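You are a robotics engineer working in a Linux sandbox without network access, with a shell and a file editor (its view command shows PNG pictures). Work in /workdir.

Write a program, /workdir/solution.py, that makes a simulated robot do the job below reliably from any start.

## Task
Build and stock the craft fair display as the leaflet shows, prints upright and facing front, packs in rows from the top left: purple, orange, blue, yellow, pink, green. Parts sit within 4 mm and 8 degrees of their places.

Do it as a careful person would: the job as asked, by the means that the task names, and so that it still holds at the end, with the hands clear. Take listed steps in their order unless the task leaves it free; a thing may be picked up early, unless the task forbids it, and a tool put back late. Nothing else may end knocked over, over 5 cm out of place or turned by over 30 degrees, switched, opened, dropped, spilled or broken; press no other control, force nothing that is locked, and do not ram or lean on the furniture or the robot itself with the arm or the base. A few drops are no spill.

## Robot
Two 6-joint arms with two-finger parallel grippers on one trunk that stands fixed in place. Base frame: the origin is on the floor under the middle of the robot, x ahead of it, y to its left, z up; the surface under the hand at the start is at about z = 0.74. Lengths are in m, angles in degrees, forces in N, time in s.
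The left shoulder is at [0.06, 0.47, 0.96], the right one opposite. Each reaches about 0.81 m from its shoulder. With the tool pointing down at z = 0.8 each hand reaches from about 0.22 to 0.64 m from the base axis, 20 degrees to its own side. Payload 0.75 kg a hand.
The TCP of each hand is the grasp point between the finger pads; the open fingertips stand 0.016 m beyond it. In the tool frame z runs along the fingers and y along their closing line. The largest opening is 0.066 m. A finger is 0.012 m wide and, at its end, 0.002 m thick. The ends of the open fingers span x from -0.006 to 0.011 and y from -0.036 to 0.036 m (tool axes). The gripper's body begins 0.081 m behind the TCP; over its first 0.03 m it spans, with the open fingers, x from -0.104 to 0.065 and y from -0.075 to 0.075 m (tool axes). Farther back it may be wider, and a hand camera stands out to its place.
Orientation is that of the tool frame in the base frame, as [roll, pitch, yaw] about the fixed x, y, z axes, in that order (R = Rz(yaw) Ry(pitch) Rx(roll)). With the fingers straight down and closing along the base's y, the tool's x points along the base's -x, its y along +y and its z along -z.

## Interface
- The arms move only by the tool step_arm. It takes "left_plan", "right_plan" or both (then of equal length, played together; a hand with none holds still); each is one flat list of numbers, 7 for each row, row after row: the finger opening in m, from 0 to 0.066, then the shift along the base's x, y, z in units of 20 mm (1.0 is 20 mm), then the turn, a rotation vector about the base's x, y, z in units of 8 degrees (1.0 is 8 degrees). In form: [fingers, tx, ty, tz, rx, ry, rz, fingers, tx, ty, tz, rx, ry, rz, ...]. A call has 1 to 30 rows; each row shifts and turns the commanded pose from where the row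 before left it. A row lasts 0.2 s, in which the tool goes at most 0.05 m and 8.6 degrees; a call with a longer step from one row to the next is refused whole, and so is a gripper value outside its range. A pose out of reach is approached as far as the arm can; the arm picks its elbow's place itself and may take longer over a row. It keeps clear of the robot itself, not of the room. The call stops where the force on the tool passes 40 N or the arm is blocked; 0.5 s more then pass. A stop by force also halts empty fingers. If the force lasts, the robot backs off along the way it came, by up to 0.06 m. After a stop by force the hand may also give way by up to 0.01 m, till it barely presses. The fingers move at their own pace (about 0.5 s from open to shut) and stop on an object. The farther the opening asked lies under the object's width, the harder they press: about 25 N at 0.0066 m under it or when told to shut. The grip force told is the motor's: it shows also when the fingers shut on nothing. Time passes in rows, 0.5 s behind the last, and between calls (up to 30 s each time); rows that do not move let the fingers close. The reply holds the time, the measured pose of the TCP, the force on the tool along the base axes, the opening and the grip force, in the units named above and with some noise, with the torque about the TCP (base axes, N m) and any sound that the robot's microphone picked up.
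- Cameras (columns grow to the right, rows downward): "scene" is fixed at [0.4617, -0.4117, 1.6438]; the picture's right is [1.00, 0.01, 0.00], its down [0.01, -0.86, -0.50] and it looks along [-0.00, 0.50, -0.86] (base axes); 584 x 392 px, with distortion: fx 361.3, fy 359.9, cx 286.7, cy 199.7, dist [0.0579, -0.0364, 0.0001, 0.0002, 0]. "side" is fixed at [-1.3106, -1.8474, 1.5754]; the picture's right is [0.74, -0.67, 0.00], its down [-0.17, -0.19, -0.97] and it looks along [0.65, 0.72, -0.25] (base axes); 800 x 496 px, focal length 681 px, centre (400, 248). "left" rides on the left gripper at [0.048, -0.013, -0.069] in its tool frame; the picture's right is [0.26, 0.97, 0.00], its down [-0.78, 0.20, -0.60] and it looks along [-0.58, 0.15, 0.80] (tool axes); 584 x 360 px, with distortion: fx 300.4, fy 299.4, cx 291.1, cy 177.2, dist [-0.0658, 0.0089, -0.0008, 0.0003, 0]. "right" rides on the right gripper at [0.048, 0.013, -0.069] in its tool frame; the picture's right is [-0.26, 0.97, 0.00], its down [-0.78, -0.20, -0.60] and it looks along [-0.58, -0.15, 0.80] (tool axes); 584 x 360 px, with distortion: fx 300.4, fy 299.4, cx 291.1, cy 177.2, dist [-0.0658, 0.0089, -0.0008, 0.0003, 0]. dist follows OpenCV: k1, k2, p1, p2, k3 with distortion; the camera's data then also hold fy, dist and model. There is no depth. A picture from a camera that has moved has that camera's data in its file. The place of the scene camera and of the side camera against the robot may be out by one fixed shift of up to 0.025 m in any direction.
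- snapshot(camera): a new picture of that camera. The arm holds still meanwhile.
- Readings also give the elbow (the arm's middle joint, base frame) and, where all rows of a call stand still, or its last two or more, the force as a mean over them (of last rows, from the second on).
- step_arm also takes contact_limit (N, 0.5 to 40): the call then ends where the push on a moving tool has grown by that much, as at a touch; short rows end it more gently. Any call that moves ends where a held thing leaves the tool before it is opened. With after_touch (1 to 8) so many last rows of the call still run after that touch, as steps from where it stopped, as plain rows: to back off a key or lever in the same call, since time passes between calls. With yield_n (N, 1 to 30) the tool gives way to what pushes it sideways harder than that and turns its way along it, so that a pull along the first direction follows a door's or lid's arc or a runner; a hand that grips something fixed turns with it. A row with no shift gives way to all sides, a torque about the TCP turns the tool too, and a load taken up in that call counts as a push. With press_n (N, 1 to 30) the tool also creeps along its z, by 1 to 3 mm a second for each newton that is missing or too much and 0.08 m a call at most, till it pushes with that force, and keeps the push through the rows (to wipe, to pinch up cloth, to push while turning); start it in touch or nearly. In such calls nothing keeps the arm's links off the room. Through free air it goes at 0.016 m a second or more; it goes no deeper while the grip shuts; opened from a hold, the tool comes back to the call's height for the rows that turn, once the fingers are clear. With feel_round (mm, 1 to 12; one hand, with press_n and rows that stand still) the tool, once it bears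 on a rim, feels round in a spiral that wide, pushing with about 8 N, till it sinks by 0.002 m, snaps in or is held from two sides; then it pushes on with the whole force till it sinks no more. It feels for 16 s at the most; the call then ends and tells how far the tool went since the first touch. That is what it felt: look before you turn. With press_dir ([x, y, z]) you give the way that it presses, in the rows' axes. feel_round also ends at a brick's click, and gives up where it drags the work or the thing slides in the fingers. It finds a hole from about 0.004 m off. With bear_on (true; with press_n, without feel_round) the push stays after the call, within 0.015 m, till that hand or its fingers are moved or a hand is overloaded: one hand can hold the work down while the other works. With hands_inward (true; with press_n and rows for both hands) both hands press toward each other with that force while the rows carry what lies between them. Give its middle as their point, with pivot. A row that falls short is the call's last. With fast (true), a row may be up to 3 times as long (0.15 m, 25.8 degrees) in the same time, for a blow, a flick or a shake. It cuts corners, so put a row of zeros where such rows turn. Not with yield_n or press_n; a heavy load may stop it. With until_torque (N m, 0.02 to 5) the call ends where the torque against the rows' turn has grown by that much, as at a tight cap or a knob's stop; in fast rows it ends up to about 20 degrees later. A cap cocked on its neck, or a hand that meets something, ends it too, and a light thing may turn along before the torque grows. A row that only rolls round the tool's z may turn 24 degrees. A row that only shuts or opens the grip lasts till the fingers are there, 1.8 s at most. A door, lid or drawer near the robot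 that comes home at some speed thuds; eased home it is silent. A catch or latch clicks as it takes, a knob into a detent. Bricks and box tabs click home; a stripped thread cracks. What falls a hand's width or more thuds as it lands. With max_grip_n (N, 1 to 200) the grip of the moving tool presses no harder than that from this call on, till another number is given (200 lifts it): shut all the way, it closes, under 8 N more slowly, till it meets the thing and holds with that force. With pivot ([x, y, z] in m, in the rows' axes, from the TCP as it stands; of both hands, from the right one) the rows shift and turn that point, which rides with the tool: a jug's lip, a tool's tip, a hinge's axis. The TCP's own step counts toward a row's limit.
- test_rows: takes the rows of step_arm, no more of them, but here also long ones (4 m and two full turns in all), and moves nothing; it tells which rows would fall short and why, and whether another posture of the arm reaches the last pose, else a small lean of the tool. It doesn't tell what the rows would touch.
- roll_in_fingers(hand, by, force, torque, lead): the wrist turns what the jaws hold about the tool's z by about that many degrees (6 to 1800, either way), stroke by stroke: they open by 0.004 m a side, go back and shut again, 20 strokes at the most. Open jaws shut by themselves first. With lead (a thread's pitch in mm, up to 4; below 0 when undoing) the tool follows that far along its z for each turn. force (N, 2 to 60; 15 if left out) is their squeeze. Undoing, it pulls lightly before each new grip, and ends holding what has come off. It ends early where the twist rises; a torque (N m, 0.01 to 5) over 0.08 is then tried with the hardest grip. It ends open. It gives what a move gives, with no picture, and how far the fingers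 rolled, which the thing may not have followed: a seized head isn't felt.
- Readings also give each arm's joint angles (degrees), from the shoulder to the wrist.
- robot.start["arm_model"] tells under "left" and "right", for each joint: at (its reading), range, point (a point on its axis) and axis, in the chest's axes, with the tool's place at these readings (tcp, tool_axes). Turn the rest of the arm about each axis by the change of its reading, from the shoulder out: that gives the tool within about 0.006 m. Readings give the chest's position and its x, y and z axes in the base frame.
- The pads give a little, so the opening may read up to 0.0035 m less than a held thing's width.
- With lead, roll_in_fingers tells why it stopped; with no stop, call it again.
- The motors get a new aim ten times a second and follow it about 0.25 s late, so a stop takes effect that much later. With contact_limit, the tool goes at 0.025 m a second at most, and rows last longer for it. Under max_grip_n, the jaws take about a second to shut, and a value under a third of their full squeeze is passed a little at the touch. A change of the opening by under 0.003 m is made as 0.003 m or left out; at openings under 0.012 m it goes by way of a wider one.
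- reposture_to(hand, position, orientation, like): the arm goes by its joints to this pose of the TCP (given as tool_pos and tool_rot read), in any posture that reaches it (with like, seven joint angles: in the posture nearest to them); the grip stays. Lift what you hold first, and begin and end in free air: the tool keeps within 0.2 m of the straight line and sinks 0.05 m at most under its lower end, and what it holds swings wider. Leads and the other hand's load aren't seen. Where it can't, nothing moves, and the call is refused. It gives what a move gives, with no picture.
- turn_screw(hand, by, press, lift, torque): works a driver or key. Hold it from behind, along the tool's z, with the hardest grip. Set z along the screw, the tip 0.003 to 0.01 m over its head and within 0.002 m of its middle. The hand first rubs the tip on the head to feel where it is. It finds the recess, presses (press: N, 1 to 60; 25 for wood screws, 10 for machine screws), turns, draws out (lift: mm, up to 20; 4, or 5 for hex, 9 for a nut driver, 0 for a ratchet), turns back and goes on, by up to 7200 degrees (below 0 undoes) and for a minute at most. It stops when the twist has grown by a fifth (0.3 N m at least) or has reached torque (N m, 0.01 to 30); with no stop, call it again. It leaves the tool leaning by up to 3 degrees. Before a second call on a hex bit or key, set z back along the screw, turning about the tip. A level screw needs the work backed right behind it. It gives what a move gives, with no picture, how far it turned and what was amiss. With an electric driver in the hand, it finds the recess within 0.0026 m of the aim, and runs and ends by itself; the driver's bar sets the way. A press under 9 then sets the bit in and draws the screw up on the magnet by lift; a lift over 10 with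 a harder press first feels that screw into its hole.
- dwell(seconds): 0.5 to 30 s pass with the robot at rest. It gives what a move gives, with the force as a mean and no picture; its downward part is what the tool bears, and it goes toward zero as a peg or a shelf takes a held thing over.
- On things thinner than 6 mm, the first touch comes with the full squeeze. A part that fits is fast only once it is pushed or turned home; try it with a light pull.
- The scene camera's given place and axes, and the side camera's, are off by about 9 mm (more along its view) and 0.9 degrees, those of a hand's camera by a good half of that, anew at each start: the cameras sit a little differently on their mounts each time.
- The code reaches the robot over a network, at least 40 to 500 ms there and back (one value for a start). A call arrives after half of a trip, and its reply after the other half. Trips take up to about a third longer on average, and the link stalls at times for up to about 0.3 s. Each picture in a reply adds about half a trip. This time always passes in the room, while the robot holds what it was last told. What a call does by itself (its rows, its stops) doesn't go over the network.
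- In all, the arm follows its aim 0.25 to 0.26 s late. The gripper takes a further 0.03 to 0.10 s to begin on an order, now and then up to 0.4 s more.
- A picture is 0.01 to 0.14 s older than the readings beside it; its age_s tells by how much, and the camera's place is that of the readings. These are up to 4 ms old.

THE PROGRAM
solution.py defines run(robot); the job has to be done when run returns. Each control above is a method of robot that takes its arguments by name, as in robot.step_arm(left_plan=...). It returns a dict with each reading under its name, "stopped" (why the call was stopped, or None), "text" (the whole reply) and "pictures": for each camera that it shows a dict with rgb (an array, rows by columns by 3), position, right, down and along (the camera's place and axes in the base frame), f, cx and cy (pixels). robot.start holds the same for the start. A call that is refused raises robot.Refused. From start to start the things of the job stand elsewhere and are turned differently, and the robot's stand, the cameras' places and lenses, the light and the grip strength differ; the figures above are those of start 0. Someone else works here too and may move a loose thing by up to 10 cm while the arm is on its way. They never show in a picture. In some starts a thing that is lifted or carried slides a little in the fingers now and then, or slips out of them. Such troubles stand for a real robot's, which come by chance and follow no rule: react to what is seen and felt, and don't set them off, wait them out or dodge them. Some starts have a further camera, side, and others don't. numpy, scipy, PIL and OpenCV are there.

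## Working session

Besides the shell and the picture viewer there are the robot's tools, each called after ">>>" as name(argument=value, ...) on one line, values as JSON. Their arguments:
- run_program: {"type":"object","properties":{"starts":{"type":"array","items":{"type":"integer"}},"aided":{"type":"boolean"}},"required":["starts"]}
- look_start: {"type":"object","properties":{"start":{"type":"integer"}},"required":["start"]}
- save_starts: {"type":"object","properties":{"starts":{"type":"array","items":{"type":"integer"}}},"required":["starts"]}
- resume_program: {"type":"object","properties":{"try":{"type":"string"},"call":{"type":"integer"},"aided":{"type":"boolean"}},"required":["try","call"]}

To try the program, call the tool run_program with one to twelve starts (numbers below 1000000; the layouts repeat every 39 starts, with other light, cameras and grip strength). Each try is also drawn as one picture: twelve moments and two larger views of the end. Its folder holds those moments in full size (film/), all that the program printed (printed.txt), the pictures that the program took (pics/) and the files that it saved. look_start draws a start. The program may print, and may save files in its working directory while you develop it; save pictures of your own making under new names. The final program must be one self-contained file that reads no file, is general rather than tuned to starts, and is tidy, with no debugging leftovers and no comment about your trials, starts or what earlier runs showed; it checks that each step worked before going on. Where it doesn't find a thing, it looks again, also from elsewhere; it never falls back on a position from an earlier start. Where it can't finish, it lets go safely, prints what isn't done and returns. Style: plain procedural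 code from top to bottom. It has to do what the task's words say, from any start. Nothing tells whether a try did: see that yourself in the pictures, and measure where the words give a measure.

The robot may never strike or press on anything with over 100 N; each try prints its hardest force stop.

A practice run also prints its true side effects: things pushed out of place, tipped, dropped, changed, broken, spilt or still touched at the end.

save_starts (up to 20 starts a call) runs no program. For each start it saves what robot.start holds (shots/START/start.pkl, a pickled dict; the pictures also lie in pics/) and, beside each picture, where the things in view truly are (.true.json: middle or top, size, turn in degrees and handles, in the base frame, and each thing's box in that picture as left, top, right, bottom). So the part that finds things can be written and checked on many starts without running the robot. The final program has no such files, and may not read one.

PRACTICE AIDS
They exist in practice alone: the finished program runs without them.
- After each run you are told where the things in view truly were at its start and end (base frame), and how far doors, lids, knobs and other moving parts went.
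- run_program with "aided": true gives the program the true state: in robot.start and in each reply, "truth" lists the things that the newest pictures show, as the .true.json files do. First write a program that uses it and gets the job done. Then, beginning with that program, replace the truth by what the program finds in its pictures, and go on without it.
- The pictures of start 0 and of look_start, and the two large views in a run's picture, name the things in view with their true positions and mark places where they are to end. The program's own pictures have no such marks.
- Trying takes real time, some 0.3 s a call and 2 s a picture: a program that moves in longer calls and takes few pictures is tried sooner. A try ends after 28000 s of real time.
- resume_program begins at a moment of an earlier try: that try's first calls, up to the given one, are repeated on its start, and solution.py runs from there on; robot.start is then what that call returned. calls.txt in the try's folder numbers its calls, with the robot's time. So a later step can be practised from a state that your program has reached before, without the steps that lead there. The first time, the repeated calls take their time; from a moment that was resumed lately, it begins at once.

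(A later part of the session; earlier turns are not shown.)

```bash
cd /workdir; cat src/10_geo.py src/20_shape.py src/30_kit.py
```

```text
import itertools
from functools import lru_cache
from types import SimpleNamespace as Bag

import cv2
import numpy as np
from scipy.optimize import least_squares, linear_sum_assignment
from scipy.spatial import ConvexHull
from scipy.spatial.transform import Rotation


# ---------------------------------------------------------------- rigid motions (mm, 4x4)

X, Y, Z = np.eye(3)


def length(v):
    return np.linalg.norm(v, axis=-1)


def unit(v):
    v = np.asarray(v, float)
    return v / (length(v)[..., None] + 1e-12)


def turn(axis, degrees):
    return Rotation.from_rotvec(np.multiply.outer(degrees, axis), degrees=True).as_matrix()


def spin(axis, degrees):
    i, j, a = (axis + 1) % 3, (axis + 2) % 3, np.radians(degrees)
    T = np.tile(np.eye(4), np.shape(a) + (1, 1))
    T[..., i, i] = T[..., j, j] = np.cos(a)
    T[..., j, i], T[..., i, j] = np.sin(a), -np.sin(a)
    return T


def frame(p=(0, 0, 0), R=np.eye(3)):
    T = np.tile(np.eye(4), np.broadcast_shapes(np.shape(p)[:-1], np.shape(R)[:-2]) + (1, 1))
    T[..., :3, 3], T[..., :3, :3] = p, R
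    return T


def inv(T):
    R = np.swapaxes(T[..., :3, :3], -1, -2)
    return frame(-(R @ T[..., :3, 3:])[..., 0], R)


def put(T, points):
    """Points carried by a frame, or by each of several frames."""
    origin = T[..., :3, 3] if np.ndim(points) == 1 or T.ndim == 2 else T[..., None, :3, 3]
    return np.asarray(points, float) @ np.swapaxes(T[..., :3, :3], -1, -2) + origin


def from_six(v):
    """A shift in mm and a rotation vector in degrees, as a frame."""
    v = np.asarray(v, float)
    return frame(v[..., :3], Rotation.from_rotvec(v[..., 3:], degrees=True).as_matrix())


def to_six(T):
    return np.concatenate([T[..., :3, 3], Rotation.from_matrix(T[..., :3, :3]).as_rotvec(degrees=True)], -1)


def raised(T, height):
    return frame(Z * height) @ T


def drawn_back(T, distance):
    return T @ frame(-Z * distance)


def gap(A, B):
    """Distance and angle between two frames."""
    v = to_six(inv(A) @ B)
    return length(v[..., :3]), length(v[..., 3:])


def carry_over(T):
    """The matrix that gives a small motion of a frame as the motion of the frame T that rides on it."""
    R = T[:3, :3].T
    return np.block([[R, np.radians(R @ np.cross(np.eye(3), T[:3, 3]).T)], [0 * R, R]])


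# ---------------------------------------------------------------- shapes: convex solids and edges

SPACING = 1.5
DARK, MIXED, LIGHT = -1, 0, 1


def around(middle, half):
    return middle - half, middle + half


def corners(x, y, z):
    return np.array(list(itertools.product(x, y, z)), float)


def edge(a, b, n1, n2, dark=(0, 0, 0), lift=(0, 0, 0), rule=0, curved=False):
    """An edge between two faces. dark points to its darker side, if known; lift leads out of the solid.
    rule 0: seen with either face; 1: with the first; 2: with the first while the second is turned away;
    3: with just one of them, as the outline of a round thing is."""
    return np.r_[a, b, unit(n1), unit(n2), dark, lift, rule, curved].astype(float)


def prism_edges(profile, axis, lo, hi):
    """Edges of a counter-clockwise profile drawn out along an axis; the profile uses the two other axes."""
    u, v = [np.eye(3)[i] for i in range(3) if i != axis]
    w = np.eye(3)[axis]
    points = [a * u + b * v for a, b in profile]
    normals = []
    for a, b in zip(points, points[1:] + points[:1]):
        normals.append(unit(((b - a) @ v) * u - ((b - a) @ u) * v))
    out = []
    for i, (a, b) in enumerate(zip(points, points[1:] + points[:1])):
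        out.append(edge(a + lo * w, b + lo * w, normals[i], -w))
        out.append(edge(a + hi * w, b + hi * w, normals[i], w))
        if normals[i] @ normals[i - 1] < 0.5:
            out.append(edge(a + lo * w, a + hi * w, normals[i], normals[i - 1]))
    return out


def box_edges(x, y, z):
    return prism_edges([(x[0], y[0]), (x[1], y[0]), (x[1], y[1]), (x[0], y[1])], 2, *z)


def slot_edges(x, y, top, chamfer):
    """The rim of a chamfered slot in a level face."""
    out = []
    ring = np.array([(x[0], y[0], top), (x[1], y[0], top), (x[1], y[1], top), (x[0], y[1], top)], float)
    for a, b in zip(ring, np.roll(ring, -1, 0)):
        inward = np.cross(Z, unit(b - a))
        slope = inward + Z
        out.append(edge(a - chamfer * Z, b - chamfer * Z, slope, inward, inward, chamfer * Z, rule=1))
        out.append(edge(a - chamfer * inward, b - chamfer * inward, Z, slope, inward, rule=2))
    return out


def make_shape(solids, edges, tone):
    """solids: the corner points of each convex piece."""
    hulls = [np.unique(ConvexHull(s).equations.round(5), axis=0) for s in solids]
    planes = np.tile([0, 0, 1, -1e6], (len(hulls), max(map(len, hulls)), 1)).astype(np.float32)
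    for row, hull in zip(planes, hulls):
        row[:len(hull)] = hull
    edges = np.array(edges).reshape(-1, 20)
    size = length(edges[:, 3:6] - edges[:, :3])
    count = np.maximum(1, np.round(size / SPACING)).astype(int)
    index = np.repeat(np.arange(len(edges)), count)
    share = (np.arange(len(index)) - np.repeat(np.cumsum(count) - count, count) + 0.5) / count[index]
    e = edges[index]
    points = np.vstack(solids)
    centre = (points.min(0) + points.max(0)) / 2
    return Bag(solids=solids, planes=planes, tone=tone, centre=centre, half=points.max(0) - centre,
               radius=length(points - centre).max(),
               p=e[:, :3] + share[:, None] * (e[:, 3:6] - e[:, :3]), along=unit(e[:, 3:6] - e[:, :3]),
               end=np.minimum(share, 1 - share) * size[index] + 9 * e[:, 19], n1=e[:, 6:9], n2=e[:, 9:12],
               dark=e[:, 12:15], lift=e[:, 15:18] + 0.25 * unit(e[:, 6:9] + e[:, 9:12]), rule=e[:, 18])


def block(x, y, z, tone, more=()):
    return make_shape([corners(x, y, z)], box_edges(x, y, z) + list(more), tone)


def ray_hits(shape, origin, rays):
    """For each ray origin + t * ray, the t at which it enters the shape (inf if it misses)."""
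    out = np.full(len(rays), np.inf)
    to = shape.centre - origin
    ahead = np.maximum(unit(rays) @ to, 0)
    near = np.flatnonzero(to @ to - ahead ** 2 < shape.radius ** 2)
    if len(near):
        normals = shape.planes[..., :3]
        rate = (normals.reshape(-1, 3) @ rays[near].T.astype(np.float32)).reshape(*normals.shape[:2], -1)
        rate[np.abs(rate) < 1e-7] = 1e-7
        t = -(normals @ origin + shape.planes[..., 3]).astype(np.float32)[..., None] / rate
        enter = np.where(rate < 0, t, -np.inf).max(1)
        leave = np.where(rate > 0, t, np.inf).min(1)
        out[near] = np.where((enter < leave) & (enter > 0), enter, np.inf).min(0)
    return out


def distance_to(shape, points):
    """Signed distance of points from a shape; near its corners it comes out a little short."""
    heights = shape.planes[..., :3].reshape(-1, 3) @ points.reshape(-1, 3).T.astype(np.float32)
    heights = heights.reshape(*shape.planes.shape[:2], -1) + shape.planes[..., 3:]
    return heights.max(1).min(0).reshape(points.shape[:-1])


def box_distance(shape, points):
    return length(np.maximum(np.abs(points - shape.centre) - shape.half, 0))


def skin(solids, spacing):
    """Points all over the solids, those on corners and edges preferred."""
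    rims, faces = [], []
    for solid in solids:
        for triangle in solid[ConvexHull(solid).simplices]:
            n = int(1.5 * length(triangle - np.roll(triangle, 1, 0)).max() / spacing) + 1
            i, j = np.triu_indices(n + 1)
            weights = np.c_[i, j - i, n - j] / n
            rims.append(weights[weights.min(1) == 0] @ triangle)
            faces.append(weights @ triangle)
    points = np.vstack(list(solids) + rims + faces)
    first = np.unique(np.round(points / spacing), axis=0, return_index=True)[1]
    return points[np.union1d(first, np.arange(sum(map(len, solids))))]


def make_cloud(points):
    """Points in small bundles, so that most of them need not be looked at singly."""
    groups = [points]
    while len(groups[0]) > 24:
        groups = [half for g in groups for half in np.array_split(g[np.argsort(g[:, np.ptp(g, axis=0).argmax()])], 2)]
    bundles = np.array([np.resize(g, (max(map(len, groups)), 3)) for g in groups])
    centres, centre = (bundles.min(1) + bundles.max(1)) / 2, (points.min(0) + points.max(0)) / 2
    return Bag(bundles=bundles, centres=centres, radii=length(bundles - centres[:, None]).max(1),
               centre=centre, radius=length(points - centre).max())


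def close_in(room, cloud, frames, obstacles):
    """Lower room to the distance from the obstacles of the cloud, set at each of the frames."""
    middles = put(frames, cloud.centre)
    for shape, T in obstacles:
        to_shape = inv(T)
        rows = np.flatnonzero((box_distance(shape, put(to_shape, middles)) - cloud.radius < room) & (room > 0))
        if not len(rows):
            continue
        F = to_shape @ frames[rows]
        centres = put(F, cloud.centres)
        i, k = np.nonzero(box_distance(shape, centres) - cloud.radii < room[rows, None])
        if not len(i):
            continue
        rough = distance_to(shape, centres[i, k])
        np.minimum.at(room, rows[i], rough + cloud.radii[k])
        near = (rough - cloud.radii[k] < room[rows[i]]) & (room[rows[i]] > 0)
        if near.any():
            i, k = i[near], k[near]
            np.minimum.at(room, rows[i], distance_to(shape, put(F[i], cloud.bundles[k])).min(1))


# ---------------------------------------------------------------- the hand and the arm's links, as shapes

PAD = np.array([3.8, 0, 9.0])
WIDE_OPEN = 66


@lru_cache(None)
def finger_shape(side):
    """A finger at zero opening, in the tool's frame."""
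    mirror = np.array([1, side, 1])
    a, b, c, d = np.array([(-1.24, .14, 16.2), (8.79, .14, 16.2), (8.79, 1.85, 16.2), (-1.24, 1.85, 16.2)]) * mirror
    e, f, g, h = np.array([(-19.6, 5.1, -36), (18.96, 5.1, -36), (19.26, 24.3, -36), (-17, 24.3, -36)]) * mirror
    inner, outer, near, far = np.array([(0, -1, -.08), (0, 1, .33), (1, 0, .25), (-1, 0, .33)]) * mirror
    solids = [np.array([a, b, c, d, e, f, g, h]),
              np.vstack([[e, f, g, h], corners((-23, 27), (6, 27), (-48, -59)) * mirror]),
              corners((-19, 18), (7, 27), (-59, -75)) * mirror]
    edges = [edge(a, b, inner, Z), edge(a, e, inner, far), edge(c, g, near, outer), edge(b, f, inner, near)]
    return make_shape(solids, edges, DARK)


@lru_cache(None)
def palm_shape(side):
    wrist = [(x, y, z) for x, y in turn(Z, np.arange(8) * 45.0)[:, :2, 0] * 40 for z in (-138, -225)]
    mount = [(x, y, z) for y in (-24, 24) for x, z in [(-100, -99), (-62, -112), (-72, -138), (-112, -120)]]
    return make_shape([corners((-18, 20), (-74, 74), (-73, -102)), corners((-40, 20), (-17, 17), (-96, -140)),
                       corners((18, 66), (2 * side, 25 * side), (-68, -93)), np.array(mount),
                       corners((-75, -30), (-16, 16), (-114, -140)), np.array(wrist)], [], DARK)


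@lru_cache(None)
def palm_skin(side):
    return skin(palm_shape(side).solids, 9)


@lru_cache(None)
def hand_shape(side, opening):
    solids = [s + Y * k * opening / 2 for k in (-1, 1) for s in finger_shape(k).solids]
    shape = make_shape(solids + palm_shape(side).solids, [], DARK)
    shape.cloud = make_cloud(np.vstack([skin(solids, 5), palm_skin(side)]))
    return shape


@lru_cache(None)
def link_shapes():
    upper = make_shape([corners((-30, 30), (-40, 40), (0, 320)), corners((-30, 90), (-40, 40), (265, 335))], [], DARK)
    fore = make_shape([corners((-32, 32), (-36, 36), (-30, 325))], [], DARK)
    for shape in (upper, fore):
        shape.cloud = make_cloud(skin(shape.solids, 22))
    return upper, fore


# ---------------------------------------------------------------- the kit
# The board's frame lies on the mat under the middle of the base: x to the back, y to the left, z up.
# A part's frame lies at the middle of its lower end, with the board's axes when the part is in its place.

STEPS = [(-48, 26), (-10, 50), (28, 74)]
SIDE_SLOTS = [85, -85]
SIGN_SLOT, TAG_SLOT, POCKET = (60, 0, 128), (-48, 141, 2), (-42.5, -142.2, 2)
RACKS = [(15, -205, 3), (15, -253, 3)]
SIGN_HOLDER, TAG_HOLDER = (85, 310, 2), (-130, 130, 2)
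PACK_HOLDERS = [(x, y, 2) for x in (-115, -20, 75) for y in (-315, -393)]
SHELF_HEIGHT, NOTCH_DEPTH, PACK_DEPTH = 22, 5, 14
PACK_HUES = {'purple': 272, 'orange': 22, 'blue': 208, 'yellow': 48, 'pink': 335, 'green': 140}


def fixture_shapes():
    """What stands fast on the table, by name."""
    slots = [e for y in SIDE_SLOTS for e in slot_edges((-45.5, 45.5), around(y, 3.5), 14, 1.5)]
    slots += slot_edges(around(TAG_SLOT[0], 2), around(TAG_SLOT[1], 23.5), 14, 1.5)
    slots += slot_edges(around(POCKET[0], 18.2), around(POCKET[1], 18.2), 14, 1.5)
    mat = [(-190, 130), (-435, 435), (-8, -0.4)]
    shapes = {'table': make_shape([corners((-236, 500), (-565, 573), (-40, -8))], [], LIGHT),
              'mat': make_shape([corners(*mat)], [e for e in box_edges(*mat) if min(e[2], e[5]) > -4], DARK),
              'base': block((-76, 76), (-170, 170), (0, 14), LIGHT, slots)}
    holders = [(p, 72, 14, 13.8) for p in RACKS] + [(p, 11, 37, 13.8) for p in PACK_HOLDERS]
    holders += [(SIGN_HOLDER, 11, 117, 15.7), (TAG_HOLDER, 10.5, 29.5, 13.8)]
    for k, (p, x, y, top) in enumerate(holders):
        shapes[f'holder {k}'] = block(around(p[0], x), around(p[1], y), (0, top), LIGHT)
    return shapes


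def room_shapes():
    """What stands round the mat and must not be touched: the wall, the chest, the basket, the leaflet and the shirts."""
    slope = [(x, y, z) for y in (-600, 600) for x, z in [(238, -8), (238, 40), (385, 280), (385, 900), (600, 900), (600, -8)]]
    solids = [corners((-900, 600), (592, 700), (-100, 900)), corners((20, 600), (-1500, -570), (-700, 165)),
              corners((220, 430), (320, 570), (-8, 115)), np.array(slope, float)]
    return [make_shape([solid], [], LIGHT) for solid in solids]


def side_shape():
    outline = [(-70, 11), (-45, 11), (-45, 0), (45, 0), (45, 11), (71, 11), (71, 161), (64.5, 161), (62.5, 159),
               (62.5, 137), (57.5, 137), (57.5, 159), (55.5, 161), (49.2, 161)]
    pieces = [[(-45, 0), (45, 0), (45, 11), (-45, 11)], [(-70, 11), (71, 11), (71, 23), (-70, 23)],
              [(38.6, 71), (71, 71), (71, 137), (45.9, 137), (38.6, 85)],
              [(45.9, 137), (57.5, 137), (57.5, 161), (49.2, 161)], [(62.5, 137), (71, 137), (71, 161), (62.5, 161)]]
    for k, (x, z) in reversed(list(enumerate(STEPS))):
        z, front = z - 3, x - 24 if k else -70
        lip = [(x - 10.6, z), (x - 10.6, z + 8), (x - 12.6, z + 10), (front, z + 10)]
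        outline += [(x + 10.6, z + 14), (x + 10.6, z)] + lip
        pieces.append(lip + [(front - 1.7 * (k > 0), z)])
        if k:
            pieces.append([(x - 27.4, z - 24), (71, z - 24), (71, z), (x - 25.7, z), (x - 27.4, z - 10)])
    solids = [np.array([(x, y, z) for x, z in piece for y in (-3, 3)], float) for piece in pieces]
    return make_shape(solids, prism_edges(outline, 1, -3, 3), LIGHT)


def notched_bar(half, height, depth, tone, more=()):
    """A shelf or the sign: it spans both sides, with a notch for each."""
    notch = [(-5.6, 0), (-3.8, 1.8), (-3.8, depth), (3.8, depth), (3.8, 1.8), (5.6, 0)]
    outline = [(-110, 0)] + [(c + y, z) for c in (-85, 85) for y, z in notch] + [(110, 0), (110, height), (-110, height)]
    solids = [corners((-half, half), (-110, 110), (depth, height))]
    solids += [corners((-half, half), y, (0, depth)) for y in [(-110, -88.8), (-81.2, 81.2), (88.8, 110)]]
    return make_shape(solids, prism_edges(outline, 0, -half, half) + list(more), tone)


def spray_shape():
    """A square bottle with round corners, a collar, a cap, and a ring on its +x side."""
    def ring_of(radius, count=24):
        return turn(Z, (np.arange(count) + 0.5) * 360 / count)[:, :, 0] * radius

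    def tube(ring, low, high, ends):
        normals = unit(np.cross(np.roll(ring, -1, 0) - ring, Z))
        out = [edge(p + low * Z, p + high * Z, n, m, rule=3) for p, n, m in zip(ring, normals, np.roll(normals, 1, 0))]
        for z, lean, rule in ends:
            out += [edge(a + z * Z, b + z * Z, n, n + lean * Z, rule=rule, curved=True)
                    for a, b, n in zip(ring, np.roll(ring, -1, 0), normals)]
        return out

    def solid(*levels):
        return np.vstack([ring + z * Z for ring, z in levels])

    body = ring_of(7) + 10 * np.sign(ring_of(1))
    hull, collar, cap = ring_of(7.4, 8) + 10 * np.sign(ring_of(1, 8)), ring_of(12.3, 12), ring_of(10.8, 12)
    edges = tube(body, 2, 57, [(0, -99, 0), (58, 1.5, 3)]) + tube(ring_of(12), 66, 80, [(65.5, -99, 0), (80, 99, 3)])
    edges += tube(ring_of(10.5), 81, 101, [(102, 99, 3)])
    loop = np.array([22, 0, 78]) + ring_of(10, 12)[:, [0, 2, 1]]
    edges += [edge(a, b, Y, -Y, curved=True) for a, b in zip(loop, np.roll(loop, -1, 0))]
    solids = [solid((hull, 0), (hull, 58), (collar, 65)), solid((collar, 65), (collar, 80)), solid((cap, 80), (cap, 102))]
    shape = make_shape(solids, edges, MIXED)
    shape.bulk = make_shape(solids + [corners((11, 32.5), (-1.5, 1.5), (67, 89))], [], MIXED)
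    return shape


def grid(x, y, z):
    return corners(*(np.atleast_1d(v) for v in (x, y, z)))


def make_kind(shape, pinches, seat, gates, rests, turns=(0,), lookalikes=()):
    """pinches: for each way of taking it, the closing axis, the width, the points and a surcharge.
    seat: the points that go into its slot; gates: the heights over its place at which it may catch on a rim;
    rests: the ways in which it can lie on the table, in groups, the likelier first; turns: its equal ways round;
    lookalikes: the other ways round in which it has nearly the same outline."""
    bulk = getattr(shape, 'bulk', shape)
    frames, widths, costs = [], [], []
    for axis, width, points, surcharge in pinches:
        reference = Z if abs(axis[2]) < 0.5 else X
        ways = turn(axis, np.arange(0, 360, 15.0)) @ reference
        for y in (axis, -axis):
            R = np.stack([np.cross(y, ways), np.broadcast_to(y, ways.shape), ways], -1)
            frames.append((frame(points[:, None], R) @ frame(-PAD)).reshape(-1, 4, 4))
            widths += [width] * len(frames[-1])
            costs += [surcharge] * len(frames[-1])
    frames, widths = np.concatenate(frames), np.array(widths)
    room = np.full(len(frames), 8.0)
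    for side, back in itertools.product((-1, 1), (0, 20)):
        close_in(room, make_cloud(palm_skin(side)), drawn_back(frames, back), [(bulk, np.eye(4))])
    for width, back in itertools.product(np.unique(widths), (0, 12, 24)):
        spare = np.where(widths == width, 2.0, -1)
        close_in(spare, hand_shape(1, opening_for(width)).cloud, drawn_back(frames, back), [(bulk, np.eye(4))])
        room[(widths == width) & (spare < 2)] = 0
    keep = room >= 8
    return Bag(shape=shape, bulk=bulk, cloud=make_cloud(skin(bulk.solids, 6)), seat=np.array(seat, float),
               gates=gates, depth=gates[0], rests=rests, turns=turns, lookalikes=list(lookalikes),
               grips=Bag(T=frames[keep], width=widths[keep], cost=np.array(costs)[keep]))


def opening_for(width):
    return int(min(width + 12, WIDE_OPEN))


def part_kinds():
    def band(half, y, z, dark):
        return [edge((-half, -y, z), (-half, y, z), -X, -X, dark=dark)]

    side = side_shape()
    faces = grid(np.arange(-62, 70, 12.0), 0, np.r_[19, 30:160:12.0])
    faces = faces[(distance_to(side, faces[:, None] + turn(Y, np.arange(8) * 45.0) @ X * 6.5) < 1e-3).all(1)]
    round_grips = [(axis, 21, grid(0, 0, 93), 2) for axis in turn(Z, np.arange(0, 180, 15.0)) @ X]
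    slots = [e for y in (-40, 40) for e in slot_edges((-2.8, 2.8), around(y, 31), SHELF_HEIGHT, 1.5)]
    span, notches = np.r_[-100, -75:76:12.5, 100], [(0, -85, 0), (0, 85, 0)]
    flat, upright = [spin(1, 90), spin(1, -90)], [np.eye(4)]
    return {
        'side': make_kind(side, [(Y, 6, faces, 0)], [(-45, 0, 0), (45, 0, 0)], [11], [[spin(0, 90), spin(0, -90)]]),
        'shelf': make_kind(notched_bar(10, SHELF_HEIGHT, NOTCH_DEPTH, LIGHT, slots),
                           [(X, 20, grid(0, span, (11, 15)), 0), (Z, 22, grid((-3, 3), (-100, -75, 0, 75, 100), 11), 1)],
                           notches, [10, NOTCH_DEPTH], [[spin(1, a) for a in (0, 90, 180)]], (0, 180),
                           frame(Z * SHELF_HEIGHT / 2) @ spin(1, [90, 180, 270]) @ frame(-Z * SHELF_HEIGHT / 2)),
        'sign': make_kind(notched_bar(2, 64, 12, DARK), [(X, 4, grid(0, span, (10, 40, 54)), 0)], notches, [36, 12], [flat]),
        'pack': make_kind(block((-2, 2), (-29.8, 29.8), (0, 62), MIXED, band(2, 29.8, 48, Z)),
                          [(X, 4, grid(0, (-21, -10, 0, 10, 21), (9, 30, 42, 53)), 0),
                           (Y, 60, grid(0, 0, (22, 30, 38, 46, 54)), 1)], [(0, -30, 0), (0, 30, 0)], [PACK_DEPTH], [flat]),
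        'tag': make_kind(block((-1.5, 1.5), (-22.5, 22.5), (0, 60), LIGHT, band(1.5, 22.5, 53.6, Z)),
                         [(X, 3, grid(0, (-13, 0, 13), (9, 30, 40, 51)), 0),
                          (Y, 45, grid(0, 0, (30, 40, 50)), 3)], [(0, -22, 0), (0, 22, 0)], [12], [flat]),
        'spray': make_kind(spray_shape(), [(axis, 34, grid(0, 0, (14, 26, 38, 50)), 0) for axis in (X, Y)] + round_grips,
                           corners((-14, 14), (-14, 14), (0,)), [12], [upright, [spin(1, -90), spin(0, 90), spin(0, -90)]],
                           lookalikes=spin(2, [90, 180, 270])),
    }
```

```bash
cd /workdir; cat src/40_fit.py src/50_arm.py
```

```text
# ---------------------------------------------------------------- fitting shapes to pictures
# A node is a frame with a Gaussian prior. A view has a chain of nodes that leads to its camera,
# and items: shapes, each with the chain of nodes that leads to it.

def node(T, sigma=None, cov=None):
    if sigma is not None:
        cov = np.diag(np.square(np.asarray(sigma, float)))
    return Bag(T=T.copy(), T0=T.copy(), cov=cov, post=cov)


def spread(mm, degrees):
    return [mm] * 3 + [degrees] * 3


def chain_frame(chain):
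    T = np.eye(4)
    for n in chain:
        T = T @ n.T
    return T


def item(shape, chain, name=''):
    return Bag(shape=shape, chain=list(chain), name=name)


def make_view(picture, chain):
    lens = (picture['f'], picture.get('fy', picture['f']), picture['cx'], picture['cy'],
            np.array(picture.get('dist', np.zeros(5)), float))
    return Bag(rgb=np.asarray(picture['rgb'], np.float32), lens=lens, chain=list(chain), items=[])


def project(view, points):
    """Pixels of points that are given in the camera's frame."""
    fx, fy, cx, cy, (k1, k2, p1, p2, k3) = view.lens
    x, y = (points[..., i] / np.maximum(points[..., 2], 1.0) for i in (0, 1))
    r2 = np.minimum(x * x + y * y, 2.0)
    k = 1 + r2 * (k1 + r2 * (k2 + r2 * k3))
    return np.stack([fx * (x * k + 2 * p1 * x * y + p2 * (r2 + 2 * x * x)) + cx,
                     fy * (y * k + p1 * (r2 + 2 * y * y) + 2 * p2 * x * y) + cy], -1)


def pixel_rays(view, pixels):
    fx, fy, cx, cy, dist = view.lens
    K = np.array([[fx, 0, cx], [0, fy, cy], [0, 0, 1]])
    xy = cv2.undistortPoints(np.asarray(pixels, float).reshape(-1, 1, 2), K, dist).reshape(-1, 2)
    return np.c_[xy, np.ones(len(xy))]


def in_picture(view, pixels, margin=3):
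    h, w = view.rgb.shape[:2]
    return ((pixels >= margin) & (pixels <= np.array([w, h]) - 1 - margin)).all(-1)


def colours_at(view, pixels):
    pixels = pixels.astype(np.float32)
    return cv2.remap(view.rgb, pixels[..., 0], pixels[..., 1], cv2.INTER_LINEAR, borderMode=cv2.BORDER_REPLICATE)


def cast(view, rays, skip=()):
    """The first item that each ray of the camera meets: its t and its number (-1 for none)."""
    camera = chain_frame(view.chain)
    first, which = np.full(len(rays), np.inf), np.full(len(rays), -1)
    for k, it in enumerate(view.items):
        if it.name not in skip:
            T = inv(chain_frame(it.chain)) @ camera
            t = ray_hits(it.shape, T[:3, 3], rays @ T[:3, :3].T)
            which[t < first] = k
            first = np.minimum(first, t)
    return first, which


def edge_samples(view, chosen, step):
    """Points on the visible edges of the chosen items, about step pixels apart, in the camera's frame."""
    to_camera = inv(chain_frame(view.chain))
    rows = []
    for k in chosen:
        s, T = view.items[k].shape, to_camera @ chain_frame(view.items[k].chain)
        sight = unit(inv(T)[:3, 3] - s.p)
        f1, f2 = (sight * s.n1).sum(1), (sight * s.n2).sum(1)
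        seen = np.choose(s.rule.astype(int),
                         [np.maximum(f1, f2) > 0.03, f1 > 0.03, (f1 > 0.03) & (f2 < 0), f1 * f2 < 0])
        p = put(T, s.p)
        i = np.flatnonzero(seen & (p[:, 2] > 15) & in_picture(view, project(view, p)))
        along = s.along[i] @ T[:3, :3].T
        run = project(view, p[i] + along * 0.05) - project(view, p[i] - along * 0.05)
        scale = length(run) * 10
        keep = (np.diff(np.floor(np.cumsum(scale * SPACING) / step), prepend=0) > 0) & (s.end[i] * scale > 1.5)
        i, run = i[keep], unit(run[keep])
        rows.append(np.c_[p[i], put(T, s.p[i] + s.lift[i]), s.dark[i] @ T[:3, :3].T, run[:, 1], -run[:, 0],
                          np.full(len(i), k), i, (f1[i] > 0) & (f2[i] > 0)])
    rows = np.vstack(rows)
    p, probe, dark, normal = rows[:, :3], rows[:, 3:6], rows[:, 6:9], rows[:, 9:11]
    own = rows[:, 11].astype(int)
    aside = np.c_[normal, np.zeros(len(p))] * probe[:, 2:] * 2.5 / view.lens[0]
    t, which = cast(view, np.vstack([probe, p + aside, p - aside]))
    t, which = t.reshape(3, -1), which.reshape(3, -1)
    covered = (t[1:] < 0.97) & (which[1:] != own)
    keep = (t[0] > 0.999) & ~covered.any(0)
    tones = np.array([it.shape.tone for it in view.items] + [MIXED])[which]
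    polarity = np.where(tones[1] * tones[2] < 0, tones[1], 0)
    towards_dark = ((project(view, p + 0.1 * dark) - project(view, p)) * normal).sum(1)
    polarity = np.where(np.abs(dark).sum(1) > 0, -np.sign(towards_dark), polarity)
    return Bag(p=p[keep], normal=normal[keep], item=own[keep], sample=rows[keep, 12].astype(int),
               faint=((rows[:, 13] > 0) | (tones[1] + tones[2] == 2 * DARK))[keep],
               polarity=polarity[keep], pixel=project(view, p[keep]))


def edge_candidates(view, s, reach, count):
    """The strongest steps in colour within reach across each sample: their offsets in pixels, and their weights."""
    offsets = np.arange(-int(np.max(reach)) - 1.5, int(np.max(reach)) + 1.6, 0.5)
    line = s.pixel[:, None] + offsets[:, None] * s.normal[:, None]
    run = np.c_[-s.normal[:, 1], s.normal[:, 0]][:, None]
    strips = [colours_at(view, line + k * run) for k in (-2, -1, 0, 1, 2)]
    profile = sum(strips) / 5
    rise = profile[:, 3:] - profile[:, :-3]
    size = np.sqrt((rise ** 2).mean(2))
    slant = np.sqrt(((strips[3] + strips[4] - strips[0] - strips[1]) ** 2).mean(2))[:, 1:-2] / 4
    before, middle, after = size[:, :-2], size[:, 1:-1], size[:, 2:]
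    contrast = middle / (4 + 0.035 * profile[:, 2:-3].mean(2))
    weight = np.clip(contrast - 0.6, 0, None) ** 2
    weight = weight / (weight + 2) / (1 + (slant[:, 1:-1] / (0.45 * middle + 1)) ** 4)
    weight *= (middle >= before) & (middle > after) & in_picture(view, line[:, 2:-3], 2)
    weight *= np.where(rise[:, 1:-1].sum(2) * s.polarity[:, None] < 0, 0.03, 1)
    weight *= 0.4 + 0.6 * middle / (cv2.dilate(middle, np.ones((1, 13))) + 1e-6)
    weight *= np.abs(offsets[2:-3] + 0.25) <= np.reshape(reach, (-1, 1))
    fine = 0.25 * (before - after) / np.minimum(before - 2 * middle + after, -1e-6)
    best = np.argsort(-weight, 1)[:, :count]
    where = offsets[2:-3] + 0.25 + np.clip(fine, -0.25, 0.25)
    return np.take_along_axis(where, best, 1), np.take_along_axis(weight, best, 1)


def edge_pull(view, s):
    """How far each sample moves along its normal, in pixels, for each mm along the camera's axes."""
    nudge = 0.05 * np.eye(3)[:, None]
    return ((project(view, s.p + nudge) - project(view, s.p - nudge)) * s.normal).sum(2).T * 10


def edge_jacobian(view, s, free):
    """How far each sample moves along its normal, in pixels, for each motion of each free node."""
    pull = edge_pull(view, s)
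    to_camera = inv(chain_frame(view.chain))
    J = np.zeros((len(s.p), 6 * len(free)))
    chains = [(view.chain, np.ones(len(s.p), bool), -1)]
    chains += [(view.items[k].chain, s.item == k, 1) for k in np.unique(s.item)]
    for chain, rows, sign in chains:
        T = to_camera
        for n in chain:
            T = T @ n.T
            for j in [j for j, f in enumerate(free) if f is n]:
                J[rows, 6 * j:6 * j + 3] += sign * pull[rows] @ T[:3, :3]
                lever = np.cross(s.p[rows] - T[:3, 3], pull[rows])
                J[rows, 6 * j + 3:6 * j + 6] += sign * np.radians(lever @ T[:3, :3])
    return J


def moves_with(view, it, free):
    return any(any(n is f for n in it.chain) != any(n is f for n in view.chain) for f in free)


def measure(views, free, names, cov, step, most):
    """Look for the edges of the named items (all, without names) as far as cov lets them stray."""
    parts = []
    for v, view in enumerate(views):
        chosen = [k for k, it in enumerate(view.items)
                  if len(it.shape.p) and (names is None or it.name in names) and moves_with(view, it, free)]
        s = edge_samples(view, chosen, step) if chosen else None
        if s is None or not len(s.p):
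            continue
        J = edge_jacobian(view, s, free)
        stray = np.sqrt(((J @ cov) * J).sum(1))
        where, weight = edge_candidates(view, s, np.clip(3 * stray + 3, 3, 70), most)
        parts.append((J, where, weight, stray, np.array([view.items[k].name for k in s.item]), s.faint,
                      np.full(len(J), v), s.pixel, s.normal, s.sample))
    if not parts:
        return None
    fields = ('J', 'where', 'weight', 'stray', 'name', 'faint', 'view', 'pixel', 'normal', 'sample')
    return Bag(**{f: np.concatenate(column) for f, column in zip(fields, zip(*parts))})


EDGE_NOISE = 1.2


def settle(m, starts, mean, info, widths):
    """Pull each start toward the edge candidates, ever more narrowly. Gives the results and their scores."""
    d, J = starts.copy(), m.J
    outer = (J[:, :, None] * J[:, None, :]).reshape(len(J), -1) if len(d) > 1 else None
    for width in widths:
        miss = (m.where[None] - (d @ J.T)[:, :, None]).astype(np.float32)
        like = m.weight * np.exp(-0.5 * (miss / width) ** 2)
        total = like.sum(2) + 0.12
        trust = np.where(m.faint, 0.5, 1) / max(EDGE_NOISE, 2 * width) ** 2
        w, pull = like.sum(2) / total * trust, (like * miss).sum(2) / total * trust
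        A = info + ((w @ outer).reshape(len(d), *info.shape) if len(d) > 1 else ((J.T * w) @ J)[None])
        d = d + np.linalg.solve(A, (pull @ J + (mean - d) @ info)[..., None])[..., 0]
    score = np.log(total / 0.12).sum(1) - 1.5 * (((d - mean) @ info) * (d - mean)).sum(1)
    return d, score, A, like.sum(2)


def fit(views, free, names=None, tries=40, rounds=3, settled=()):
    """Move the free nodes until the items' edges lie on the edges in the pictures. With tries, the whole
    of the priors is searched first, but for the settled nodes. Gives the last measurement, or None."""
    size = 6 * len(free)
    prior = np.zeros((size, size))
    for j, n in enumerate(free):
        prior[6 * j:6 * j + 6, 6 * j:6 * j + 6] = n.cov
    info, rng, m = np.linalg.inv(prior), np.random.default_rng(0), None
    searched = np.repeat([all(n is not other for other in settled) for n in free], 6)
    for k in range(rounds):
        mean = np.concatenate([to_six(inv(n.T) @ n.T0) for n in free])
        wide = k == 0 and tries > 0
        m = measure(views, free, names, prior * np.outer(searched, searched) * wide, 7 if wide else 4, 5 if wide else 2)
        if m is None:
            return None
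        if wide:
            starts = (mean + rng.standard_normal((tries, size)) @ np.linalg.cholesky(prior).T) * searched
            starts[0] = 0
            top = np.clip(np.sqrt((m.stray ** 2).sum() / (1 + (m.stray > 0).sum())) * 0.35, 1.5, 8)
            d, score, A, like = settle(m, starts, mean, info, np.geomspace(top, 0.8, 10))
        else:
            d, score, A, like = settle(m, np.zeros((1, size)), mean, info,
                                       [1.5, 1.2, 1, 0.8, 0.6] if k < rounds - 1 else [0.8, 0.6, 0.5, 0.5, 0.5])
        best = np.argmax(score)
        m.cov, m.score, m.found = np.linalg.inv(A[best]), score[best], like[best] > 0.1
        for j, n in enumerate(free):
            n.T = n.T @ from_six(d[best, 6 * j:6 * j + 6])
            n.post = m.cov[6 * j:6 * j + 6, 6 * j:6 * j + 6]
    return m


# ---------------------------------------------------------------- the arms: kinematics and their errors
# q is always as the motors read it. The pictures tell where the shoulder stands on the board,
# and how the true joints and the true tool differ from the readings.

SHOULDER, ELBOW, FOREARM, WRIST_TO_TCP = np.array([60, -470, 960]), np.array([59.5, 0, 300]), 300, 199.8
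JOINTS = [(2, 0 * Z), (1, 0 * Z), (1, ELBOW), (2, FOREARM * Z), (1, 0 * Z), (2, 0 * Z)]
LOW, HIGH = np.array([-170, -95, 22, -165, 13, -168]), np.array([170, 66, 165, 165, 120, 168])
MOUNTS = {'left': [47.82, -12.71, -69.54, -31.16, -23.97, 72.44], 'right': [47.92, 12.8, -69.62, -25.68, -33.36, 100.79]}
ERROR_SIZES = np.r_[18, 18, 5, 0.15, 0.15, 1.5, spread(1.2, 0.25), 1.5, 1, 1, 3, 2.5, 3, 0.01, 0.3, 0.3, 1, 1, 0.01]
UNMODELLED = np.diag(np.square(spread(0.35, 0.08)))


def links(side, q):
    """The frames of the six joints and of the tool, from the shoulder."""
    frames = [np.eye(4)]
    for j, (axis, step) in enumerate(JOINTS):
        frames.append(frames[-1] @ frame(step) @ spin(axis, q[..., j] * (side if axis == 2 else 1)))
    return frames[1:] + [frames[-1] @ frame(WRIST_TO_TCP * Z)]


def solve_joints(side, T):
    """Joints that bring the tool to T, from the shoulder; beyond its reach the arm is stretched."""
    wrist = T[..., :3, 3] - WRIST_TO_TCP * T[..., :3, 2]
    upper, crook = length(ELBOW), np.arctan2(ELBOW[0], ELBOW[2])
    bend = np.arccos(np.clip((length(wrist) ** 2 - upper ** 2 - FOREARM ** 2) / (2 * upper * FOREARM), -1, 1))
    lift = (np.arctan2(length(wrist[..., :2]), wrist[..., 2]) - crook
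            - np.arctan2(FOREARM * np.sin(bend), upper + FOREARM * np.cos(bend)))
    q1, q2, q3 = np.degrees([np.arctan2(wrist[..., 1], wrist[..., 0]), lift, bend + crook])
    M = spin(1, -q2 - q3) @ spin(2, -q1) @ T
    q4, q5, q6 = np.degrees([np.arctan2(M[..., 1, 2], M[..., 0, 2]), np.arccos(np.clip(M[..., 2, 2], -1, 1)),
                             np.arctan2(M[..., 2, 1], -M[..., 2, 0])])
    return np.stack([side * q1, q2, q3, side * q4, q5, side * q6], -1)


def leverage(side, q):
    """The lever of the hand's weight about each joint, in half metres."""
    frames = links(side, q)
    weight = put(frames[-1], -100 * Z)
    return np.stack([np.cross(F[..., :3, axis], F[..., :3, 3] - weight)[..., 2] * (side if axis == 2 else 1)
                     for F, (axis, _) in zip(frames, JOINTS)], -1) / 500


def error_model(arm, errors):
    """The errors are those of the shoulder's place, of the tool, of the joints' zeros, and the joints' sag."""
    return dict(side=arm.side, errors=errors, base=arm.first_base @ from_six(errors[:6]), tip=from_six(errors[6:12]),
                rest=np.zeros(6))


def joint_errors(arm, q):
    return arm.errors[12:18] + arm.errors[18:] * leverage(arm.side, q) + arm.rest


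def arm_frames(arm, q):
    """Where the upper arm, the forearm and the tool truly are on the board."""
    frames = links(arm.side, q + joint_errors(arm, q))
    return arm.base @ frames[1], arm.base @ frames[2], arm.base @ frames[-1] @ arm.tip


def tool_at(arm, q):
    return arm_frames(arm, q)[2]


def joints_for(arm, T):
    q = solve_joints(arm.side, inv(arm.base) @ T @ inv(arm.tip))
    return q - joint_errors(arm, q - arm.errors[12:18])


def take_pose(arm, T):
    """Take in a reading of the tool's pose in the robot's frame."""
    q = solve_joints(arm.side, inv(arm.shoulder) @ T)
    arm.q, arm.rest = q, arm.rest * np.exp(-length(q - arm.q) / 40)
    arm.node.T = tool_at(arm, q)


def place_arm(arm, base):
    """Begin to learn the arm's errors afresh, from a rough place of its shoulder."""
    arm.first_base, arm.fixes, arm.cov = base, [], np.diag(ERROR_SIZES ** 2)
    vars(arm).update(error_model(arm, np.zeros(24)))
    arm.node.T = tool_at(arm, arm.q)


def doubt_tool(arm):
    tools = np.array([tool_at(Bag(**error_model(arm, arm.errors + step)), arm.q) for step in 0.01 * np.eye(25, 24)])
    J = to_six(inv(tools[24]) @ tools[:24]).T * 100
    arm.node.T0, arm.node.cov = arm.node.T, J @ arm.cov @ J.T + UNMODELLED


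def learn_errors(arm):
    """Keep what a fit has found out about the tool's pose, and fit the arm's errors to all such findings."""
    n, prior = arm.node, np.linalg.inv(arm.node.cov)
    found = np.linalg.inv(np.linalg.inv(n.post) - 0.999 * prior)
    arm.fixes.append((arm.q, inv(n.T), found @ prior @ to_six(inv(n.T) @ n.T0),
                      np.linalg.inv(np.linalg.cholesky(found + UNMODELLED))))
    q, back, shift, weight = map(np.array, zip(*(arm.fixes[:8] + arm.fixes[8:][-60:])))

    def misfit(errors):
        miss = np.einsum('kij,kj->ki', weight, to_six(back @ tool_at(Bag(**error_model(arm, errors)), q)) + shift)
        return np.r_[(miss / (1 + length(miss)[:, None] ** 2 / 25) ** 0.25).ravel(), errors / ERROR_SIZES]

    result = least_squares(misfit, arm.errors, x_scale=ERROR_SIZES, ftol=1e-2, max_nfev=20)
    vars(arm).update(error_model(arm, result.x), cov=np.linalg.inv(result.jac.T @ result.jac))
    arm.rest = joints_for(arm, n.T) - arm.q


def read_tool(reply, name):
    R = Rotation.from_euler('xyz', reply[name + '_tool_rot'], degrees=True).as_matrix()
    return frame(np.array(reply[name + '_tool_pos']) * 1000, R)


def nearest_turn(columns):
    U, _, V = np.linalg.svd(np.column_stack(columns))
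    return U @ V


def read_camera(picture):
    return frame(np.array(picture['position']) * 1000, nearest_turn([picture[k] for k in ('right', 'down', 'along')]))


def make_arm(start, name, side):
    shoulder, model = frame(SHOULDER * [1, side, 1]), start['arm_model'][name]
    tool = frame(np.array(model['tcp']) * 1000 + SHOULDER[2] * Z, nearest_turn(model['tool_axes']))
    q = solve_joints(side, inv(shoulder) @ tool)
    arm = Bag(name=name, side=side, shoulder=shoulder, node=node(tool), q=q, plan=[q], rows=[], part=None, grip_width=None,
              aim=tool, aim_known=False, bias=np.zeros(6), heading=np.zeros(6), opening=WIDE_OPEN,
              width=start[name + '_width'] * 1000, reading=tool, stated_mounts=[],
              mount=node(from_six(MOUNTS[name]), [3.5, 3.5, 7, 0.4, 0.4, 0.4]))
    place_arm(arm, shoulder)
    return arm


# ---------------------------------------------------------------- moving
# Rows are queued for each arm and then played together. A joint stays short of its aim by a slack that
# depends on the way it last went, by a droop under the hand's weight, and by a bias that is learned
# from each stop in free air.

SLACK, LOADED_SLACK = np.array([0.13, 0.2, 0.35, 0.12, 0.22, 0.15]), np.array([0, 0.65, 0, 0, 0, 0])
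DROOP = np.array([0, -1.25, -0.55, -0.5, -0.6, 0])


def aim_for(arm, q):
    lever = leverage(arm.side, q)
    lead = arm.bias + DROOP * lever + (SLACK + LOADED_SLACK * np.abs(lever)) * arm.heading
    return arm.shoulder @ links(arm.side, q + lead)[-1]


def add_rows(arm, path):
    for k, q in enumerate(path):
        ahead = path[min(k + 1, len(path) - 1)] - arm.plan[-1]
        arm.heading = np.where(np.abs(ahead) > 0.2 * SLACK + 0.1 * LOADED_SLACK, np.sign(ahead), arm.heading)
        aim = aim_for(arm, q)
        shift, swing = aim[:3, 3] - arm.aim[:3, 3], to_six(aim @ inv(arm.aim))[3:]
        n = int(max(length(shift) / 49, length(swing) / 8.5)) + 1
        arm.rows += [[arm.opening / 1000, *(shift / 20 / n), *(swing / 8 / n)]] * n
        arm.plan += [q] * n
        arm.aim = aim


def pause(arm, rows):
    arm.rows += [[arm.opening / 1000, 0, 0, 0, 0, 0, 0]] * rows
    arm.plan += arm.plan[-1:] * rows


def set_opening(arm, opening, rows=0):
    arm.opening = opening
    pause(arm, rows)


def glide(arm, T, step=12):
    """Queue a straight move of the tool, in rows of about step mm."""
    start = tool_at(arm, arm.plan[-1])
    move = to_six(inv(start) @ T)
    n = int(max(length(move[:3]) / step, length(move[3:]) / 4)) + 1
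    path = joints_for(arm, start @ from_six(np.outer(np.arange(1, n + 1) / n, move)))
    add_rows(arm, np.clip(path, LOW - [4, 4, 5, 5, 8, 5], HIGH + [4, 3, 5, 5, 4, 5]))


def play(world, touching=()):
    """Run the queued rows. The arms in touching may bear on something. Gives the reason of a stop, or None."""
    moving = [arm for arm in world.arms if arm.rows]
    count, stopped = max([len(arm.rows) + 1 for arm in moving], default=0), None
    for arm in moving:
        pause(arm, count - len(arm.rows))
    for first in range(0, count, 30):
        reply = world.robot.step_arm(**{arm.name + '_plan': [float(v) for row in arm.rows[first:first + 30] for v in row]
                                        for arm in moving})
        for arm in world.arms:
            arm.reading, arm.width = read_tool(reply, arm.name), reply[arm.name + '_width'] * 1000
            take_pose(arm, arm.reading)
        stopped = reply['stopped'] or ('out of reach' if 'out of reach' in reply['text'] else None)
        if stopped:
            break
    for arm in world.arms:
        free = arm.rows and all(arm is not other for other in touching)
        if (arm.rows and stopped) or (free and not arm.aim_known):
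            arm.heading = arm.heading * (not stopped)
            arm.aim, arm.aim_known = aim_for(arm, arm.q), not stopped
        elif free:
            arm.bias = np.clip(arm.bias + 0.7 * (arm.plan[-1] - arm.q), -6, 6)
        arm.plan, arm.rows = [arm.q], []
    return stopped


def line_up(world, arm, T, points, axes, allowed, tries=4):
    """Correct the tool till the points that ride on it are, along the axes, within allowed of where T has them."""
    for k in range(tries + 1):
        miss = (np.abs((put(arm.node.T, points) - put(T, points)) @ axes) / allowed).max()
        if miss < 1 + 0.25 * k or k == tries:
            return miss
        glide(arm, T, 6)
        play(world)
```

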